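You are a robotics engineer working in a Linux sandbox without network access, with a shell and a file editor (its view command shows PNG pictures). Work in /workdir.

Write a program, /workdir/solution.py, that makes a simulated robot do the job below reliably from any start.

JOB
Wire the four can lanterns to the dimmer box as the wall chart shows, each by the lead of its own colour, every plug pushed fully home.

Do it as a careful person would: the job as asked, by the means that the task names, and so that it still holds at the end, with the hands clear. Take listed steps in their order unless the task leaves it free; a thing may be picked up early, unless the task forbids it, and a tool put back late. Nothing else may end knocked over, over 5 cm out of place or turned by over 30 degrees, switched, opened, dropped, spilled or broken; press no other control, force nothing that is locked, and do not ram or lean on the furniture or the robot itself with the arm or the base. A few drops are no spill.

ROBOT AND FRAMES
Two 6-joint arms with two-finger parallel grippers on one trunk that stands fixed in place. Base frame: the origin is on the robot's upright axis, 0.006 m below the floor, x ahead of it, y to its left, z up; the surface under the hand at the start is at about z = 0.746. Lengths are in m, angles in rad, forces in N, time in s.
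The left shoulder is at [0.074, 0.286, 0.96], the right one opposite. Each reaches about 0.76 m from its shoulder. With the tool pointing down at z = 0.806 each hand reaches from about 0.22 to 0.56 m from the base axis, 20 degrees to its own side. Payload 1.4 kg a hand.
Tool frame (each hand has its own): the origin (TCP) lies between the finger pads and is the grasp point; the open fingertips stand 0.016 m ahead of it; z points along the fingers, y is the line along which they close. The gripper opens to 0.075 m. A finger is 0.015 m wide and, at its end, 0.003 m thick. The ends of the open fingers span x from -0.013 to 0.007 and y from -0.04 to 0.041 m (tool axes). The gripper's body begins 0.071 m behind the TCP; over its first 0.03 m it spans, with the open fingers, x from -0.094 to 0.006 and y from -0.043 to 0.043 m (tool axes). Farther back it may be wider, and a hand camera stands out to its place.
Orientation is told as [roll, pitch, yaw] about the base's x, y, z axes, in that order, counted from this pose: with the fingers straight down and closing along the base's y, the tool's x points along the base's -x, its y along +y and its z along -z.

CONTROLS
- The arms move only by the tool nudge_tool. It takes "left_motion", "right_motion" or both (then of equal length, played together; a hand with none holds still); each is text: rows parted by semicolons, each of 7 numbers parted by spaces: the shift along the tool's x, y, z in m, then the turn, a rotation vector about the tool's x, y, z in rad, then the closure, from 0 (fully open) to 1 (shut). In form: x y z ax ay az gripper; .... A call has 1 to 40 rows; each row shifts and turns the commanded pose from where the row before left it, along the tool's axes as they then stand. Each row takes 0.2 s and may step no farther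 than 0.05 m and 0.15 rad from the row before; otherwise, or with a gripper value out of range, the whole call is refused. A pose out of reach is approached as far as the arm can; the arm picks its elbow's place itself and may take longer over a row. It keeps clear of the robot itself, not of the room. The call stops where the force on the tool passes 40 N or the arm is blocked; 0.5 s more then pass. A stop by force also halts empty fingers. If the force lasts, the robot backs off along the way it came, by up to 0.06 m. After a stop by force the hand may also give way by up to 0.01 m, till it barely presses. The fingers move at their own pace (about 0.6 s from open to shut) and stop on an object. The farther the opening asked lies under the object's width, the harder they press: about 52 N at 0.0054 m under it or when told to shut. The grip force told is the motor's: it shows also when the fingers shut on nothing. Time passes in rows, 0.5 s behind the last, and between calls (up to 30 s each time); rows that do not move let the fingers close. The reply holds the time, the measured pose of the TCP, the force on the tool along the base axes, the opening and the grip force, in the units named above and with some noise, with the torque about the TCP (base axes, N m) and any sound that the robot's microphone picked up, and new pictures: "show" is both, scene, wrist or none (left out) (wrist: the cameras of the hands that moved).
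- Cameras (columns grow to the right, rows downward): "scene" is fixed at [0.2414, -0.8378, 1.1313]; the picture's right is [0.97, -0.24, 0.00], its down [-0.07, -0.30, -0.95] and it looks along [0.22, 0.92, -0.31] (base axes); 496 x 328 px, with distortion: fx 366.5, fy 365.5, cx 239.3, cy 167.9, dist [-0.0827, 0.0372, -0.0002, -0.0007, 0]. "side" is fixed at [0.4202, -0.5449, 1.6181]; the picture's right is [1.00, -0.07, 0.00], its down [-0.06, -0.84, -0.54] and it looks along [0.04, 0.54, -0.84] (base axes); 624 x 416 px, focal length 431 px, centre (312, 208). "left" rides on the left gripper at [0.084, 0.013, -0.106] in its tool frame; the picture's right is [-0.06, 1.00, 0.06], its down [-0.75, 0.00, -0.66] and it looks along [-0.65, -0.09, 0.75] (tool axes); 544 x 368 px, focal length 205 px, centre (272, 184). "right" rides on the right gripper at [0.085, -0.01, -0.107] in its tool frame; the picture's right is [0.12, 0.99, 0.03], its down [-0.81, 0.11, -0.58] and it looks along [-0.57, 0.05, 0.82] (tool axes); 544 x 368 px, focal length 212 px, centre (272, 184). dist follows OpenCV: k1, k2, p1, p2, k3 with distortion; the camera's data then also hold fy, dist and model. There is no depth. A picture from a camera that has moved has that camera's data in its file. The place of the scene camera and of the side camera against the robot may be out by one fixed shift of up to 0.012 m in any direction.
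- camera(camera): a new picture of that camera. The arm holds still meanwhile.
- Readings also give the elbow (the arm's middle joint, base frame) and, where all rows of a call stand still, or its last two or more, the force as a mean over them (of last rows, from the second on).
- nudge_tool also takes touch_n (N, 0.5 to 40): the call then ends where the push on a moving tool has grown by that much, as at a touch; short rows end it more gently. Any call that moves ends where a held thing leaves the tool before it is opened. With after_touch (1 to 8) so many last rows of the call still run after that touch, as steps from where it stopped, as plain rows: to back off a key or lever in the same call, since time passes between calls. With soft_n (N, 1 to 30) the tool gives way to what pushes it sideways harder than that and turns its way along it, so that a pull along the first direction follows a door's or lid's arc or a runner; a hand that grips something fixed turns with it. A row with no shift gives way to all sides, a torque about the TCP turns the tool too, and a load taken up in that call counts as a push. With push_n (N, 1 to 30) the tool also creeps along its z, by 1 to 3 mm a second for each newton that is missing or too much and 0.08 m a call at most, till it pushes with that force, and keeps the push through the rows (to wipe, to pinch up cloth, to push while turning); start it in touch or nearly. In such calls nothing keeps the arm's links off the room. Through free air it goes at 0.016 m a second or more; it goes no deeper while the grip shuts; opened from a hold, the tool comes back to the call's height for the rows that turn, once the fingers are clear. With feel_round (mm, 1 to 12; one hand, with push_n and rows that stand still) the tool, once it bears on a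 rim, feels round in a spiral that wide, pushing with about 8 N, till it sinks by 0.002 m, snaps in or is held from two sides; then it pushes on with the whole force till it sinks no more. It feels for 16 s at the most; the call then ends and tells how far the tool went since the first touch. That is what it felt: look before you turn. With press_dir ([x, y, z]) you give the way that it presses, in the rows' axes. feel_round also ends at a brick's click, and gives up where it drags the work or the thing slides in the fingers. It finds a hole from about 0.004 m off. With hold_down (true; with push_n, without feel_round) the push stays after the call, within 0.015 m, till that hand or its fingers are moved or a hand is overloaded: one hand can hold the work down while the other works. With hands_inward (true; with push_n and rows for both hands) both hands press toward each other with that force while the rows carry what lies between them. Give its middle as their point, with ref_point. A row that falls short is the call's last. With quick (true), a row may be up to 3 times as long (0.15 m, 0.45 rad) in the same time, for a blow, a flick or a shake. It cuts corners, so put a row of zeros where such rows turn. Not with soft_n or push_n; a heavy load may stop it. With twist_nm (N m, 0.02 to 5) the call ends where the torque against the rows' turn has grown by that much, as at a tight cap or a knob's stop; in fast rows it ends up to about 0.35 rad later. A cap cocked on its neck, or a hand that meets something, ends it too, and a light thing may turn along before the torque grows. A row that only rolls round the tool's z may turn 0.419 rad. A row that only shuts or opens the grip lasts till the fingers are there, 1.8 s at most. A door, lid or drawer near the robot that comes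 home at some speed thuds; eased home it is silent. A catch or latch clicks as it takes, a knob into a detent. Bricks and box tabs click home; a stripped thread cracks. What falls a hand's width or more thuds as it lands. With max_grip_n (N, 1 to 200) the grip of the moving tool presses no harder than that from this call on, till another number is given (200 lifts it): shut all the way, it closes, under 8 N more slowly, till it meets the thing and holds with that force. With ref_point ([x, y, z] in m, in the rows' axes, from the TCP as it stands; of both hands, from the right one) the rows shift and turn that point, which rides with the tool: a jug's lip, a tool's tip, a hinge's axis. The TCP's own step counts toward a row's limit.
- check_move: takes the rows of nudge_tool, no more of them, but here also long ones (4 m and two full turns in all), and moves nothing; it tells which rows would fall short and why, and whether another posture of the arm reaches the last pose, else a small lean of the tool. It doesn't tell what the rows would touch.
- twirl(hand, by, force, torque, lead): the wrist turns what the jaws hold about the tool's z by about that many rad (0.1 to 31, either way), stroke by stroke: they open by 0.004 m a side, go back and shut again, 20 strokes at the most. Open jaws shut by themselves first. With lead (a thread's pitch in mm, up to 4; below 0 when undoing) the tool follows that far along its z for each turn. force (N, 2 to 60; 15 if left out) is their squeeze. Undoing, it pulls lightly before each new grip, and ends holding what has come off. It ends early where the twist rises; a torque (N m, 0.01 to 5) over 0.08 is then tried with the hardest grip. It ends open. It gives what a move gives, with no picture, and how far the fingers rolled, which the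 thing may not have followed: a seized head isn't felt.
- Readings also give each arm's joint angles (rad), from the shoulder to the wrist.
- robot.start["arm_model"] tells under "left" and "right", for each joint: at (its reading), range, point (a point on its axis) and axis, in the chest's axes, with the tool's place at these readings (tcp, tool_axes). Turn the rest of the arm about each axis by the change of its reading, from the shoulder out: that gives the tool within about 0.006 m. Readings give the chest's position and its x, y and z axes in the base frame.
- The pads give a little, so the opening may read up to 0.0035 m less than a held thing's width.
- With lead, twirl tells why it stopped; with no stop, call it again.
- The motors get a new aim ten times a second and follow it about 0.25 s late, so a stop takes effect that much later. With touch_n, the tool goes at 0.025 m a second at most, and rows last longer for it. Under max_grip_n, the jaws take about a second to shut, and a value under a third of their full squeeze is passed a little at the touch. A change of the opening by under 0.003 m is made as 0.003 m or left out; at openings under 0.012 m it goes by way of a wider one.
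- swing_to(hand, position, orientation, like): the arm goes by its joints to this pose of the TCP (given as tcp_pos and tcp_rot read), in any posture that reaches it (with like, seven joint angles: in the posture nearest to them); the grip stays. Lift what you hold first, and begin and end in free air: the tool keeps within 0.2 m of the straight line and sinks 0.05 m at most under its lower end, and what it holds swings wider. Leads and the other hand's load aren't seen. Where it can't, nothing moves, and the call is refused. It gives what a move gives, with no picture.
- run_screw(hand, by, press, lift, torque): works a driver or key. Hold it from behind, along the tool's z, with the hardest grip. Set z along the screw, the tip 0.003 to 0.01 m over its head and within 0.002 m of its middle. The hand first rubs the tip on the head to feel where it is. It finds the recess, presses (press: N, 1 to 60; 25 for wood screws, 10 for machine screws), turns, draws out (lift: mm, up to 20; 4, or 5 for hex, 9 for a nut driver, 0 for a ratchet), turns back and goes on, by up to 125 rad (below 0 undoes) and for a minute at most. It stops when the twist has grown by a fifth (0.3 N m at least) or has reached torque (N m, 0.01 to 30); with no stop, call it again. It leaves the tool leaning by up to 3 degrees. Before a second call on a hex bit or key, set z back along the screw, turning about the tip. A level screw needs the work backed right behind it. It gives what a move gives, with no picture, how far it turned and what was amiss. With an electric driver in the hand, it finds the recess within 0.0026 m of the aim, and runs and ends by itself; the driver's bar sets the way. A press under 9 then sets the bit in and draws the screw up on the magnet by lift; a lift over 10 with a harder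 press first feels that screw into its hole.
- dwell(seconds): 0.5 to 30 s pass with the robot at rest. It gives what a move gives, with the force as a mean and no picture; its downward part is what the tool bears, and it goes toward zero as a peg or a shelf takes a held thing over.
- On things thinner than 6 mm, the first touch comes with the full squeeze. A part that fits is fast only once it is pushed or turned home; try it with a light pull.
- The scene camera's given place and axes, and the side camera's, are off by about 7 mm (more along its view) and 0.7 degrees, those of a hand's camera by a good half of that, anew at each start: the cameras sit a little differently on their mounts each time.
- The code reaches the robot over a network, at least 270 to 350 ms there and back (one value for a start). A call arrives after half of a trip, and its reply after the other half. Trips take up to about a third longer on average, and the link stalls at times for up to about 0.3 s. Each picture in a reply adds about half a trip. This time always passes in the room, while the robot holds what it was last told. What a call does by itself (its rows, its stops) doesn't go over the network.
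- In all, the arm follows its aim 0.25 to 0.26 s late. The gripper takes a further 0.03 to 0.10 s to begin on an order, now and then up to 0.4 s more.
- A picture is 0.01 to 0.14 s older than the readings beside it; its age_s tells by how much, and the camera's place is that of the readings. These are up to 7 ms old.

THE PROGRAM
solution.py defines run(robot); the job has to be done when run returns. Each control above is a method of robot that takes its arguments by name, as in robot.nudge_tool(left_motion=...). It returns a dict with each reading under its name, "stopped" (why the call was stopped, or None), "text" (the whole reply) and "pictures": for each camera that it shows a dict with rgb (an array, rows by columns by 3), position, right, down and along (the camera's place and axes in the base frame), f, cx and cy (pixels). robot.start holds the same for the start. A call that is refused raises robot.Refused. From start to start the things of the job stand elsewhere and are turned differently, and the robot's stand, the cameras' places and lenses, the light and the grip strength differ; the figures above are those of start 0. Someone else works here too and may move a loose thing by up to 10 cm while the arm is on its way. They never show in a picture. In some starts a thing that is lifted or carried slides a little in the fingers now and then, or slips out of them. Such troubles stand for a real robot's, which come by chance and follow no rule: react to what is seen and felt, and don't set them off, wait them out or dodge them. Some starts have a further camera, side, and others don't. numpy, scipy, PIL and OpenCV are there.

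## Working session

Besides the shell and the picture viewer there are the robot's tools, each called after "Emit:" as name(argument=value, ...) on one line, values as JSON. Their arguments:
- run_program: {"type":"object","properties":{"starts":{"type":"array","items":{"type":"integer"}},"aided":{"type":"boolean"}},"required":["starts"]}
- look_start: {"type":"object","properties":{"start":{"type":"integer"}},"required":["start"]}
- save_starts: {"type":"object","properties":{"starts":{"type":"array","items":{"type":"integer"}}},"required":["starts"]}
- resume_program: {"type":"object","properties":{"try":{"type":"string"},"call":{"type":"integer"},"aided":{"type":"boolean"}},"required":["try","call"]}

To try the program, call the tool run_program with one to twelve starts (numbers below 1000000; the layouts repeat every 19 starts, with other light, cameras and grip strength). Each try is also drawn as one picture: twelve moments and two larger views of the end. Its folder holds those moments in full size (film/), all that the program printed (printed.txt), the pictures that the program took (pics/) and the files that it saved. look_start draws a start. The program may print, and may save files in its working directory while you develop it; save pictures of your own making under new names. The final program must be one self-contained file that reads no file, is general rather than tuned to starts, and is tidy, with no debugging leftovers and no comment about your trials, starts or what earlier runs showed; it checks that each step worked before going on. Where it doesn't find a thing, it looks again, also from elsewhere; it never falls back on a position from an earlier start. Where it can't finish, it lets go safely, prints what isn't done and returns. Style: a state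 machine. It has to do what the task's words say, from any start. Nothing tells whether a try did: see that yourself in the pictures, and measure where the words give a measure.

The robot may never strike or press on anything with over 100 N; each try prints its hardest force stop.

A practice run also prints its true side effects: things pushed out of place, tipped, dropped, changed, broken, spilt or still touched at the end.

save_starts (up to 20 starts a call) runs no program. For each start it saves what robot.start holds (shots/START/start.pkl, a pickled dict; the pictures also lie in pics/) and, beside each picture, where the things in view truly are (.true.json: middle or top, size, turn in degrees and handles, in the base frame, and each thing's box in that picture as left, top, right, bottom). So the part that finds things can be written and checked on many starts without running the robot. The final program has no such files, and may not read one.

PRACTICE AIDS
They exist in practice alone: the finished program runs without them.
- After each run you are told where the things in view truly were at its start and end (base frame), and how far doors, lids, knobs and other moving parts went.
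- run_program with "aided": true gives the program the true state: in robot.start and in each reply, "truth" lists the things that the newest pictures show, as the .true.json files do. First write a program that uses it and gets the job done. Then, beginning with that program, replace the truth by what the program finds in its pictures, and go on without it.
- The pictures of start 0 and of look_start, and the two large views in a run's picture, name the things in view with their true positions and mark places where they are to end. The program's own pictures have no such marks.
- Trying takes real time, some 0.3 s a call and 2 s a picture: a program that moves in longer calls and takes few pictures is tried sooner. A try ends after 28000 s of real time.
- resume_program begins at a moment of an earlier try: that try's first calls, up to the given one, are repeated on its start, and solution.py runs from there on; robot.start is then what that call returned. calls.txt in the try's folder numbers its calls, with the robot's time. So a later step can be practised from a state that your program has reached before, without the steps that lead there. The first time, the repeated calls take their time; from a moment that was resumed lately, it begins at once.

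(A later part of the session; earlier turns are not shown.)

```bash
cd /workdir; ls; wc -l src/*; cat src/p0_head.py src/p1_geometry.py
```

```text
dev
pics
runs
shots
solution.py
src
src_037
src_050
src_old
start0
view
    27 src/p0_head.py
   152 src/p1_geometry.py
   251 src/p2_vision.py
   255 src/p3_things.py
   456 src/p4_scene.py
   131 src/p5_arm.py
   403 src/p6_planner.py
   447 src/p7_machine.py
  2122 total
"""Wires the four can lanterns to the dimmer box as the wall chart shows.

The hand cameras survey the table, which also calibrates the arms, and read the chart. A state machine
then takes one plug after the other by its sides, lines it up with its socket by sight and works it in
with a twisting push until it snaps home. A lantern is set aside only where the hand needs the room.

Poses are 4 x 4 matrices in the base frame. Lengths are in m, angles in rad, forces in N.
"""
import copy
import itertools
from collections import Counter, namedtuple
from dataclasses import dataclass, replace
from enum import Enum, auto

import cv2
import numpy as np
from scipy import ndimage, sparse
from scipy.spatial.transform import Rotation

COLOURS = ("red", "yellow", "green", "blue")
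HANDS = ("left", "right")
X, Y, Z = np.eye(3)
CORNERS = np.array(list(itertools.product((-1, 1), repeat=3)))


class Setback(Exception):
    """A step did not work. The state machine frees the hands, looks again and plans anew."""
# ---------------------------------------------------------------- poses and kinematics

SIDE = {"left": 1, "right": -1}
JOINT_LOW = np.array([-2.583, -1.536, 0.035, -1.536, 0.035, -2.059])
JOINT_HIGH = np.array([3.019, 2.059, 3.054, 1.536, 3.107, 2.059])
FLANGE = np.array([[0, 0, 1, 0.1663], [0, 1, 0, 0], [-1, 0, 0, -0.044], [0, 0, 0, 1]])
FINGERS_DOWN = np.diag([-1.0, 1, -1, 1])


def length(vectors):
    return np.linalg.norm(vectors, axis=-1)


def unit(vectors):
    return vectors / (length(vectors)[..., None] + 1e-12)


def wrap(angle):
    return (angle + np.pi) % (2 * np.pi) - np.pi


def shift(by):
    pose = np.tile(np.eye(4), np.shape(by)[:-1] + (1, 1))
    pose[..., :3, 3] = by
    return pose


def turn(axis, angle):
    i, j = {"x": (1, 2), "y": (2, 0), "z": (0, 1)}[axis]
    pose = np.tile(np.eye(4), np.shape(angle) + (1, 1))
    pose[..., i, i] = pose[..., j, j] = np.cos(angle)
    pose[..., j, i] = np.sin(angle)
    pose[..., i, j] = -pose[..., j, i]
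    return pose


def spin(vector, about=(0, 0, 0)):
    """A turn by a rotation vector round a point."""
    pose = np.eye(4)
    pose[:3, :3] = Rotation.from_rotvec(vector).as_matrix()
    return shift(about) @ pose @ shift(np.negative(about))


def rotation_of(pose):
    return Rotation.from_matrix(pose[..., :3, :3]).as_rotvec()


def place_of(pose):
    return pose[..., :3, 3]


def heading_of(pose):
    return np.arctan2(pose[..., 1, 0], pose[..., 0, 0])


def apart(pose, other, far, turned):
    """Whether two poses differ by more than this distance or this angle."""
    step = np.linalg.inv(pose) @ other
    return (length(place_of(step)) > far) | (length(rotation_of(step)) > turned)


def level(place, heading):
    return shift(place) @ turn("z", heading)


def apply(pose, points):
    """Points given in a pose's axes, told in the axes that the pose is given in."""
    turned = np.asarray(points) @ np.swapaxes(pose[..., :3, :3], -1, -2)
    return turned + (place_of(pose)[..., None, :] if np.ndim(points) > 1 else place_of(pose))


def tool_pose(place, heading, lean, roll=0.0):
    """The tool with its fingers leaning forward from straight down, rolled about its heading."""
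    return level(place, heading) @ turn("x", roll) @ turn("y", -lean) @ FINGERS_DOWN


def chain(hand, q):
    """The tool's pose, and a point on each joint's axis with the direction of that axis."""
    s = -SIDE[hand]
    joints = (((0.06, -0.3 * s, 0.96), "z", s, 0), ((0.02, 0, 0), "y", 1, 0),
              ((0, 0, 0.264), "y", 1, np.pi / 2), ((0.245, 0, 0.06), "y", 1, 0),
              ((0.074, 0, 0), "z", -s, np.pi / 2), ((0, 0, 0), "x", s, 0))
    pose, points, axes = np.eye(4), [], []
    for i, (link, axis, sign, zero) in enumerate(joints):
        pose = pose @ shift(link) @ turn(axis, sign * (q[..., i] - zero))
        points.append(place_of(pose))
        axes.append(sign * pose[..., :3, "xyz".index(axis)])
    return pose @ FLANGE, np.stack(points, -2), np.stack(axes, -2)


def forward(hand, q):
    return chain(hand, q)[0]


def inverse(hand, pose):
    """The joint angles for a tool pose; NaN where it is too far."""
    s = -SIDE[hand]
    wrist = pose @ np.linalg.inv(FLANGE)
    x, y, z = np.moveaxis(place_of(wrist) - (0.06, -0.3 * s, 0.96), -1, 0)
    swing = np.arctan2(y, x)
    m = turn("z", -swing) @ wrist
    yaw = np.arcsin(np.clip(m[..., 1, 0], -1, 1))
    pitch = np.arctan2(-m[..., 2, 0], m[..., 0, 0])
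    roll = np.arctan2(-m[..., 1, 2], m[..., 1, 1])
    out, up = np.hypot(x, y) - 0.02 - 0.074 * np.cos(pitch), z + 0.074 * np.sin(pitch)
    upper, fore = 0.264, np.hypot(0.245, 0.06)
    cosine = (out ** 2 + up ** 2 - upper ** 2 - fore ** 2) / (2 * upper * fore)
    bend = np.arccos(np.where(abs(cosine) < 1, cosine, np.nan))
    shoulder = np.arctan2(out, up) - np.arctan2(fore * np.sin(bend), upper + fore * cosine)
    elbow = bend + np.arctan2(0.06, 0.245)
    return np.stack([s * swing, shoulder, elbow, pitch - shoulder - elbow + np.pi / 2,
                     np.pi / 2 - s * yaw, s * roll], -1)


def slack_of(q):
    """How far the joints are from their ends and the elbow from being stretched straight."""
    ends = np.minimum(q - JOINT_LOW, JOINT_HIGH - q).min(-1)
    return np.nan_to_num(np.minimum(ends, q[..., 2] - 0.45), nan=-1.0)


def jacobian(hand, q, point):
    """How a point that rides with the tool shifts and turns with each joint."""
    _, pivots, axes = chain(hand, q)
    return np.concatenate([np.cross(axes, np.asarray(point)[..., None, :] - pivots), axes], -1)


def gripper_hulls(opening):
    """Points on the two fingers, the gripper's body and its motors, in the tool's axes."""
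    depth = np.array([0.016, 0.006, -0.005, -0.017, -0.029, -0.04, -0.053, -0.066])
    knots = [-0.066, -0.04, -0.005, 0.016]
    front = np.interp(depth, knots, [-0.088, -0.058, -0.03, -0.011])
    thick = np.interp(depth, knots, [0.027, 0.02, 0.008, 0.003])
    finger = np.array([(x, opening / 2 + y, z) for z, edge, wide in zip(depth, front, thick)
                       for x in np.linspace(edge, 0.005, 2 + int(-edge / 0.022))
                       for y in ((0, wide) if x in (edge, 0.005) else (wide,))])
    body = [(x, y, z) for x in np.linspace(-0.094, 0.006, 5) for y in np.linspace(-0.045, 0.045, 5)
            for z in (-0.071, -0.1) if abs(y) > 0.04 or abs(x + 0.044) > 0.04]
    motors = [(-0.044 + r * np.cos(a), r * np.sin(a), z) for a in np.arange(8) * np.pi / 4
              for r, z in ((0.032, -0.1), (0.032, -0.125), (0.042, -0.155), (0.042, -0.19))]
    return [finger, finger * (1, -1, 1), np.array(body), np.array(motors)]


def arm_hulls(hand, q, opening, mount):
    """Points on each part of the gripper, on the camera and its stalk, on the wrist's motor and on the forearm."""
    tool, pivots, axes = chain(hand, q)
    frame = np.stack([SIDE[hand] * axes[..., 4, :], axes[..., 3, :], np.cross(axes[..., 3, :], axes[..., 4, :])], -2)
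    wrist = pivots[..., 4:5, :] + (CORNERS * (0.0235, 0.028, 0.028) + 0.0735 * X) @ frame
    camera = apply(mount, 0.014 * CORNERS - 0.018 * Z)
    stalk = np.linspace(camera.mean(0), (-0.02, 0, -0.135), 7)
    bone = np.linspace(pivots[..., 2, :], pivots[..., 3, :], 4, axis=-2)
    forearm = np.concatenate([bone + 0.045 * way for way in (X, Y, Z, -X, -Y, -Z)], -2)
    return [apply(tool, hull) for hull in (*gripper_hulls(opening), np.vstack([camera, stalk]))] + [wrist, forearm]
```

```bash
cd /workdir; cat src/p7_machine.py
```

```text
# ---------------------------------------------------------------- the state machine

# Where the right hand looks from (place, heading, lean); the left hand mirrors them.
REST = ((0.3, -0.43, 0.98), 0.35, 0.15)
OVERVIEWS = (((0.25, -0.21, 0.96), 0, -0.12), ((0.47, -0.24, 0.98), 1.2, 0.2), REST)
MORE_VIEWS = (((0.45, -0.36, 1.04), 0, 0.3), ((0.45, -0.14, 1.04), 0.1, 0.35), ((0.35, -0.13, 0.9), 0.1, 0.6))
SURVEY_VIEWS = (*MORE_VIEWS[:2], ((0.42, -0.16, 1.0), 0, 0.85), MORE_VIEWS[2], ((0.27, -0.17, 0.97), 0, 0), REST,
                ((0.33, -0.45, 0.92), 0.5, 0.45))
CHART_VIEWS = (((0.44, -0.1, 1.09), 0.05, 1.05), ((0.42, -0.25, 1.07), 0.1, 0.85), ((0.47, -0.05, 1.13), 0.2, 1.25))

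# The push on a plug, onward and downward. The downward part keeps the socket's holder from sliding away;
# it grows late, since much of it cocks the plug between the fingers.
PUSHES = np.array([(3, 2), (4.5, 3.5), (6, 7), (8, 7.5), (10, 8.5), (12, 9.5), (14, 12), (16, 16), (18, 19)])
ASIDE = 0.003  # how much farther to one side the pin feels for a hole that it has missed
LAG = 0.015  # how far a lead may hold the hand back before it counts as snagged
SHORT, LOOSE = 0.0045, 0.012  # from what gap on a plug is not home even if it has snapped in, and not in at all
MOST_ERRANDS, MOST_SETBACKS = 45, 25


class State(Enum):
    SURVEY = auto()
    READ_CHART = auto()
    LOOK = auto()
    CHOOSE = auto()
    SHOVE_BOX = auto()
    LIFT_LANTERN = auto()
    PICK = auto()
    REGRIP = auto()
    LINE_UP = auto()
    FIND_HOLE = auto()
    PUSH_HOME = auto()
    BACK_OFF = auto()
    LAY = auto()
    LOWER = auto()
    LET_GO = auto()
    RECOVER = auto()
    FINISH = auto()


class Wiring:
    """The job. Each state is the method of its name, which checks its step and gives the next state."""

    def __init__(self, robot):
        self.robot, self.scene = robot, Scene(table=0.741)
        self.planner = Planner(self.scene)
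        self.arms = {hand: Arm(robot, hand, self.scene) for hand in HANDS}
        self.errand = self.mouth = self.failed = None
        self.gripped = None  # the pose of what is held, in the tool's axes, as it was taken
        self.slides = []  # how far the pictures since have shown it to be from there
        self.snags = Counter()
        self.setbacks = self.errands = self.fruitless = self.misses = self.aside = 0

    def run(self):
        state = State.SURVEY
        while state:
            try:
                state = getattr(self, state.name.lower())()
            except (Setback, self.robot.Refused) as setback:
                print(f"{state.name}: {setback}")
                self.failed, self.setbacks = state, self.setbacks + 1
                state = State.RECOVER if self.setbacks < MOST_SETBACKS + 5 else State.FINISH

    # -- moving and looking

    @property
    def arm(self):
        return self.arms[self.errand.hand]

    def view(self, arm):
        other = next(one for one in self.arms.values() if one is not arm)
        hulls = arm_hulls(other.hand, other.q, other.opening, self.scene.mounts[other.hand])
        picture = self.robot.camera(camera=arm.hand)["pictures"][arm.hand]
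        return self.scene.set_camera(View(picture, arm.hand, arm.readings, arm.opening, hulls))

    def glance(self, loose=None, marks=0):
        """A view from the working hand. What is near must stand as before, the loose thing show so many marks."""
        scene, view = self.scene, self.view(self.arm)
        sightings = scene.track([view], [loose])
        for thing in scene.standing:
            if thing.missing(sightings, 12, 0.4) and length(thing.place - view.eye) < 0.3:
                raise Setback(f"the {thing} has been moved")
        if marks and len(loose.agreed(s for s in sightings if s.noise == MARK_NOISE)) < 2 * marks:
            raise Setback(f"the {loose} does not show its socket")
        return view

    def felt(self, view, pose):
        """A pose seen in the newest view, as the arm's own readings would have it."""
        return self.arm.tool @ np.linalg.inv(view.tool) @ pose

    def travel(self, arm, pose):
        """Brings an empty hand to a pose by a free way."""
        arm.follow(self.planner.route(arm.hand, arm.q, arm.solve(pose), arm.opening, self.scene.obstacles()), 0.04)

    def viewpoint(self, hand, spot):
        (x, y, z), heading, lean = spot
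        return tool_pose((x, -SIDE[hand] * y, z), -SIDE[hand] * heading, lean)

    def in_turn(self):
        """The arms, the one that is more in the other's way first."""
        return sorted(self.arms.values(), key=lambda arm: SIDE[arm.hand] * place_of(arm.tool)[1])

    def tour(self, spots):
        """Each hand in turn takes a picture from each spot and goes back to rest."""
        views = []
        for arm in self.in_turn():
            for spot in spots:
                self.travel(arm, self.viewpoint(arm.hand, spot))
                views.append(self.view(arm))
            self.rest(arm)
        return views

    def rest(self, arm):
        pose = self.viewpoint(arm.hand, REST)
        if length(place_of(pose - arm.tool)) > 0.03:
            self.travel(arm, pose)

    # -- holding

    @property
    def held(self):
        """The pose of what is held, in the tool's axes."""
        rise, pitch = np.median(self.slides[-3:] or [(0, 0)], 0)
        return self.gripped @ shift(rise * Z) @ turn("y", pitch)

    @property
    def holding(self):
        least, most = self.errand.thing.WIDTHS
        return least < self.arm.opening < most

    def check_hold(self, view=None):
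        thing = self.errand.thing
        if not self.holding:
            raise Setback(f"the {thing} is not in the hand")
        if view:
            slide = self.scene.held_plug(view, thing.colour, self.gripped)
            if slide is None:
                raise Setback(f"the {thing} is not held well")
            self.slides.append(slide)

    def close_in(self, pose):
        """Opens the hand, brings it to this pose near the errand's thing, and tells where that is."""
        scene, thing = self.scene, self.errand.thing
        self.arm.set_fingers(self.errand.opening)
        self.travel(self.arm, pose)
        view = self.glance(thing)
        if isinstance(thing, Plug):
            thing.expect(NEARBY)
            scene.close_ups.append(view)
            sightings = scene.refine([view], [*scene.standing, thing], (0.008, 0.004, 0.002))
            if thing.missing(sightings, 0, 0.4) or len(thing.agreed(sightings)) < 6:
                raise Setback(f"the {thing} is not where it was")
            if thing.sense(view, scene.hidden(view, thing)) < Plug.REVERSED:
                raise Setback(f"the {thing} lies the other way round")
        return self.felt(view, thing.pose)

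    def grasp(self, pose, sink):
        """Brings the fingers down astride a plug or a lead, again if they land off it, and shuts them."""
        arm, errand = self.arm, self.errand
        target = shift(-sink * Z) @ pose @ errand.grip
        for _ in range(4):
            arm.move(shift(0.021 * Z) @ target, target, stride=0.01)
            off = errand.grip @ np.linalg.inv(arm.tool) @ pose
            if (abs(place_of(off) - 0.0007 * X) < (0.004, errand.opening / 2 - 0.005, 0.0065)).all():
                break
            target = shift(0.7 * pose[:3, :2] @ place_of(off)[:2]) @ target
        else:
            raise Setback(f"the fingers do not get astride the {errand.thing}")
        self.shut(np.linalg.inv(errand.grip) @ shift(place_of(off) * X) @ turn("y", rotation_of(off)[1]))

    def shut(self, gripped):
        self.gripped, self.slides, self.scene.close_ups = gripped, [], []
        self.arm.set_fingers(0, self.errand.thing.SQUEEZE)
        self.check_hold()

    def carry(self, pose):
        """Brings what is held to a pose by a free way. A lead that has snagged before gets a harder tug."""
        scene, arm, thing = self.scene, self.arm, self.errand.thing
        floor, tether, lag = 0, None, None
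        if not isinstance(thing, Lantern):
            floor, tether, lag = 0.025, scene.lead_from(thing)[-1], LAG * min(1 + self.snags[thing.colour], 4)
        route = self.planner.route(arm.hand, arm.q, arm.solve(pose), arm.opening, scene.obstacles(thing),
                                   apply(self.held, thing.footprint()), floor, tether)
        self.snags[thing.colour] += 1
        arm.follow(route, 0.025, lag)
        self.snags[thing.colour] -= 1
        self.check_hold()

    # -- plugging

    @property
    def tip(self):
        return apply(self.held, Plug.TIP * self.scene.scale * X)

    def reached(self):
        """Where the held plug's tip is, in the axes of the socket's mouth."""
        return apply(np.linalg.inv(self.mouth) @ self.arm.tool, self.tip)

    def in_hole(self, within):
        _, aside, above = self.reached()
        return self.arm.snapped or above < 0.012 and np.hypot(aside, min(0, above)) < within

    def plug_at(self, ahead, above=0.0, twist=0.0):
        """The tool's pose that brings the held plug's tip so far ahead of and above the socket's mouth."""
        plug = plug_before(self.mouth, self.scene.scale, ahead, above, self.errand.roll + twist)
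        return plug @ np.linalg.inv(self.held)

    def twist(self, before, after):
        """Rolls the plug to and fro where it is, while the push on it goes from one value to another."""
        ahead, *off = self.reached()
        poses = shift(self.mouth[:3, 1:3] @ off) @ self.plug_at(ahead, 0, TWIST * np.sin(np.arange(19) * np.pi / 3))
        pushes = before + np.outer(np.arange(1, 20).clip(0, 4) / 4, after - before)
        self.arm.press(poses, self.tip, pushes @ [self.mouth[:3, 0], -Z])

    # -- the states

    def survey(self):
        scene = self.scene
        firsts = {hand: View(self.robot.start["pictures"][hand], hand, arm.readings, arm.opening, [])
                  for hand, arm in self.arms.items() if hand not in scene.mounts}
        scene.mounts.update({hand: first.mount for hand, first in firsts.items()})
        for arm in self.in_turn() if firsts else ():
            arm.reset_aim()
            self.rest(arm)
            scene.mounts[arm.hand] = true_mount([firsts[arm.hand], self.view(arm)])
            arm.set_fingers(0)
        if not scene.survey(self.tour(SURVEY_VIEWS)):
            raise Setback("the lanterns and the box were not all found")
        return State.LOOK if scene.chart else State.READ_CHART

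    def read_chart(self):
        votes = np.zeros((4, 4))
        for spot in CHART_VIEWS:
            votes += sum(chart_votes(view, self.scene.table) for view in self.tour([spot]))
            (second, _), (first, order) = sorted((votes[range(4), order].sum(), order)
                                                 for order in itertools.permutations(range(4)))[-2:]
            if first > second + 0.3:
                self.scene.chart = {colour: place + 1 for colour, place in zip(COLOURS, order)}
                print("The chart shows these outlets:", self.scene.chart)
                return State.LOOK
        raise Setback("the chart could not be read")

    def look(self):
        scene, views = self.scene, []
        for spots in (OVERVIEWS, MORE_VIEWS):
            views += self.tour(spots)
            settled, gaps = scene.update(views), scene.gaps(views)
            scene.seated = [socket for socket, gap in gaps.items() if gap < LOOSE]
            scene.shallow = {socket: gaps[socket] for socket in scene.seated
                             if gaps[socket] > (SHORT if socket in scene.snapped else 0)}
            scene.spot_plugs(views)
            doubt = self.failed or self.fruitless or scene.shallow or len(scene.seated) < len(gaps)
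            if settled and not doubt and len(scene.plugs) == len(scene.pending):
                break
        scene.trace_leads(views)
        for arm in self.arms.values():
            arm.reset_aim()
        self.failed = None
        return State.CHOOSE

    def choose(self):
        scene = self.scene
        if not (scene.pending or scene.shallow) or self.errands >= MOST_ERRANDS or self.setbacks >= MOST_SETBACKS:
            return State.FINISH
        self.errand = self.planner.next_errand()
        if not self.errand:
            self.fruitless += 1
            return State.LOOK if self.fruitless < 3 else State.FINISH
        self.errands += 1
        self.fruitless = self.misses = self.aside = 0
        if self.errand.thing in scene.standing:
            return State.SHOVE_BOX if self.errand.thing is scene.box else State.LIFT_LANTERN
        return State.REGRIP if self.errand.socket in scene.seated else State.PICK

    def shove_box(self):
        """Pushes high on the box's front, so that its front feet rise over the leads as it slides back."""
        arm, box, grip = self.arm, self.errand.thing, self.errand.grip
        self.planner.failures[box.colour] += 1
        far, pose = length(place_of(self.errand.goal) - box.place), self.close_in(box.pose @ BOX_APPROACH @ grip)
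        arm.move(pose @ shift((-0.012, 0, -0.01)) @ grip, pose @ grip)
        touch = place_of(arm.tool)
        for push in range(4, 16):
            arm.press(pose[None] @ grip, FINGERTIPS, push * (pose[:3, 0] + 0.3 * Z))
            if (place_of(arm.tool) - touch) @ pose[:3, 0] > 0.005:
                break
        path = pose @ shift(np.linspace(0 * X, (far - 0.02) * X, 16)) @ grip
        arm.press(path, FINGERTIPS, push * (pose[:3, 0] - 0.3 * Z))
        ahead, _, rise = place_of(np.linalg.inv(pose) @ arm.tool @ np.linalg.inv(grip))
        arm.move(*pose @ shift([(ahead - back, 0, rise - 0.022) for back in (0.028, 0.05)]) @ grip, stride=0.005)
        return State.LOOK

    def lift_lantern(self):
        arm, lantern, grip = self.arm, self.errand.thing, self.errand.grip
        self.planner.failures[lantern.colour] += 0.5
        pose = self.close_in(lantern.pose @ grip @ CAN_APPROACH)
        arm.move(pose @ grip @ shift(-0.05 * Z), pose @ grip)
        self.shut(np.linalg.inv(grip))
        self.gripped = np.linalg.inv(arm.tool) @ pose
        arm.bear(Lantern.WEIGHT)
        arm.move(shift(LIFT * Z) @ pose @ np.linalg.inv(self.held), stride=0.01)
        self.check_hold()
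        return State.LAY

    def pick(self):
        arm, errand, thing = self.arm, self.errand, self.errand.thing
        attempt = thing.whereabouts, arm.hand
        self.planner.failures[attempt] += 0.5
        pose = self.close_in(shift(HOVER * Z) @ thing.pose @ errand.skew @ errand.grip)
        self.grasp(level(place_of(pose), heading_of(pose)) @ errand.skew, sink=0.004)
        arm.move(shift(HOVER * Z) @ arm.tool, stride=0.02)
        self.check_hold(self.view(arm) if errand.socket else None)
        if not errand.socket:
            return State.LAY
        cost, roll = self.planner.entry(errand.socket, arm.hand, np.linalg.inv(self.held), thing)
        if np.isfinite(cost):
            errand.roll = roll
        elif length(rotation_of(self.held @ errand.grip)) > 0.15:
            raise Setback(f"the {thing} sits too awry in the hand")
        self.planner.failures[attempt] -= 0.5
        return State.LINE_UP

    def regrip(self):
        scene, errand, socket = self.scene, self.errand, self.errand.socket
        self.planner.failures[socket, errand.hand] += 0.5
        pose = self.close_in(shift(HOVER * Z) @ errand.thing.pose @ errand.grip @ shift(-0.02 * Z))
        self.mouth = pose @ np.linalg.inv(errand.thing.pose) @ scene.socket_pose(socket)
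        self.grasp(level(place_of(pose), heading_of(self.mouth)) @ turn("x", errand.roll), sink=0)
        return State.PUSH_HOME

    def line_up(self):
        scene, arm, socket = self.scene, self.arm, self.errand.socket
        self.planner.failures[socket, arm.hand] += 0.15
        self.mouth, off = scene.socket_pose(socket), np.zeros(3)
        marks = 2 if socket.on_box else self.planner.failures[socket, arm.hand] < 0.2
        for stop in APPROACH:
            first = stop is APPROACH[0]
            (self.carry if first else arm.move)(self.plug_at(*stop))
            view = self.glance(scene.holder(socket), marks) if first else self.glance()
            self.check_hold(view)
            off = scene.socket_seen(view, socket, off)
            self.mouth = self.felt(view, shift(off) @ scene.socket_pose(socket)) @ shift(self.aside * Y)
        return State.FIND_HOLE

    def find_hole(self):
        """Draws the pin down the socket's face, swaying it lightly, so that it catches in the hole."""
        sway = np.append(np.resize([2.3, 2.3, -2.3, -2.3], 23), 0)
        self.arm.snapped = False
        self.scene.snapped.discard(self.errand.socket)
        self.arm.move(self.plug_at(0.002, 0.007))
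        self.arm.press(self.plug_at(0, np.linspace(0.007, -0.011, len(sway))), self.tip,
                       PUSHES[0, 0] * self.mouth[:3, 0] + np.outer(sway, self.mouth[:3, 1]))
        if self.in_hole(0.006):
            self.twist(*PUSHES[:2])
        return State.PUSH_HOME if self.in_hole(0.006) else State.BACK_OFF

    def push_home(self):
        """Pushes ever harder till the plug snaps in, and once more so that it is fully home, or till its holder slides."""
        scene, arm, socket = self.scene, self.arm, self.errand.socket
        scene.rolls[socket] = self.errand.roll + np.pi / 4 * (arm.opening > Plug.ON_EDGE)
        start = self.reached()[0]
        for before, after in itertools.pairwise(PUSHES[1:]):
            snapped = arm.snapped
            self.twist(before, after)
            if not (self.in_hole(0.013) or socket in scene.seated):
                del scene.rolls[socket]
                return State.BACK_OFF
            if snapped or self.reached()[0] > start + 0.014:
                break
        return State.LET_GO

    def back_off(self):
        arm = self.arm
        arm.bear(0)
        ahead, *off = self.reached()
        poses = self.plug_at(ahead - np.arange(1, 7) * 0.004, 0, np.resize([TWIST, -TWIST, 0], 6))
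        arm.move(*shift(self.mouth[:3, 1:3] @ off) @ poses)
        self.misses, self.aside = self.misses + 1, -ASIDE * np.sign(self.aside or off[0])
        if self.misses == 3:
            raise Setback(f"the {self.errand.thing} does not find its socket")
        return State.LINE_UP

    def lay(self):
        thing = self.errand.thing
        pose = self.errand.goal @ np.linalg.inv(self.held)
        self.carry(shift((LIFT if isinstance(thing, Lantern) else HOVER) * Z) @ pose)
        self.arm.move(shift(-0.005 * Z) @ pose, stride=0.01)
        return State.LET_GO

    def lower(self):
        """Brings what is held straight down as far as there is room."""
        scene, arm, thing = self.scene, self.arm, self.errand.thing
        drop = place_of(arm.tool @ self.held)[2] - scene.table - thing.rest + 0.004
        q = inverse(arm.hand, raised(np.linspace(0, -drop, 30), arm.tool)[:, 0])
        room = self.planner.room(arm.hand, q, arm.opening, scene.obstacles(thing), apply(self.held, thing.footprint()))
        arm.follow(q[np.minimum.accumulate(room) >= min(room[0], 0)], 0.015)
        return State.LET_GO

    def let_go(self):
        scene, arm, thing = self.scene, self.arm, self.errand.thing
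        holding = self.holding
        if arm.snapped:
            scene.snapped.add(self.errand.socket)
        arm.snapped = False
        arm.bear(0)
        pose, self.gripped = arm.tool @ self.held, None
        if holding:
            thing.pose = level((*place_of(pose)[:2], scene.table + thing.rest), heading_of(pose))
        scene.plugs = [plug for plug in scene.plugs if plug is not thing]
        if isinstance(thing, Lantern):
            arm.set_fingers(WIDEST)
            arm.move(arm.tool @ CAN_APPROACH)
        else:
            arm.set_fingers(RELEASE)
            arm.move(shift(0.02 * Z) @ arm.tool @ shift(-0.015 * Z))
        return State.LOOK

    def recover(self):
        """Frees the hand: a plug is left in its socket, all else is laid where it can be taken again."""
        scene, errand = self.scene, self.errand
        for arm in (arm for arm in self.arms.values() if not arm.weight):
            arm.reset_aim()
        if self.gripped is None:
            return State.FINISH if self.setbacks >= MOST_SETBACKS else State.LOOK if scene.chart else State.SURVEY
        if errand.socket in scene.seated or self.failed in (State.PUSH_HOME, State.LOWER, State.LET_GO) or self.arm.opening < Piece.WIDTHS[0]:
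            return State.LET_GO
        if self.failed in (State.PICK, State.LAY) or not self.holding or not errand.socket:
            return State.LOWER
        scene.leads[errand.thing.colour] = scene.drape(errand.thing, self.arm.tool @ self.held)
        source, errand.thing.pose = errand.thing.pose, self.arm.tool @ self.held
        berth = self.planner.carrying([errand], *self.planner.berths(errand.thing))
        self.errand = berth or replace(errand, goal=source, socket=None)
        return State.LAY

    def finish(self):
        for arm in self.in_turn():
            try:
                arm.set_fingers(max(RELEASE, min(arm.opening + 0.015, WIDEST)))
                self.rest(arm)
            except (Setback, self.robot.Refused) as setback:
                print(f"The {arm.hand} hand is not clear: {setback}")
        for socket in (*self.scene.pending, *self.scene.shallow):
            print(f"Not done: the {socket.colour} lead is not home in the {'box' if socket.on_box else 'lantern'}.")
        if not (self.scene.pending or self.scene.shallow):
            print("All four lanterns are wired.")


def run(robot):
    Wiring(robot).run()
```

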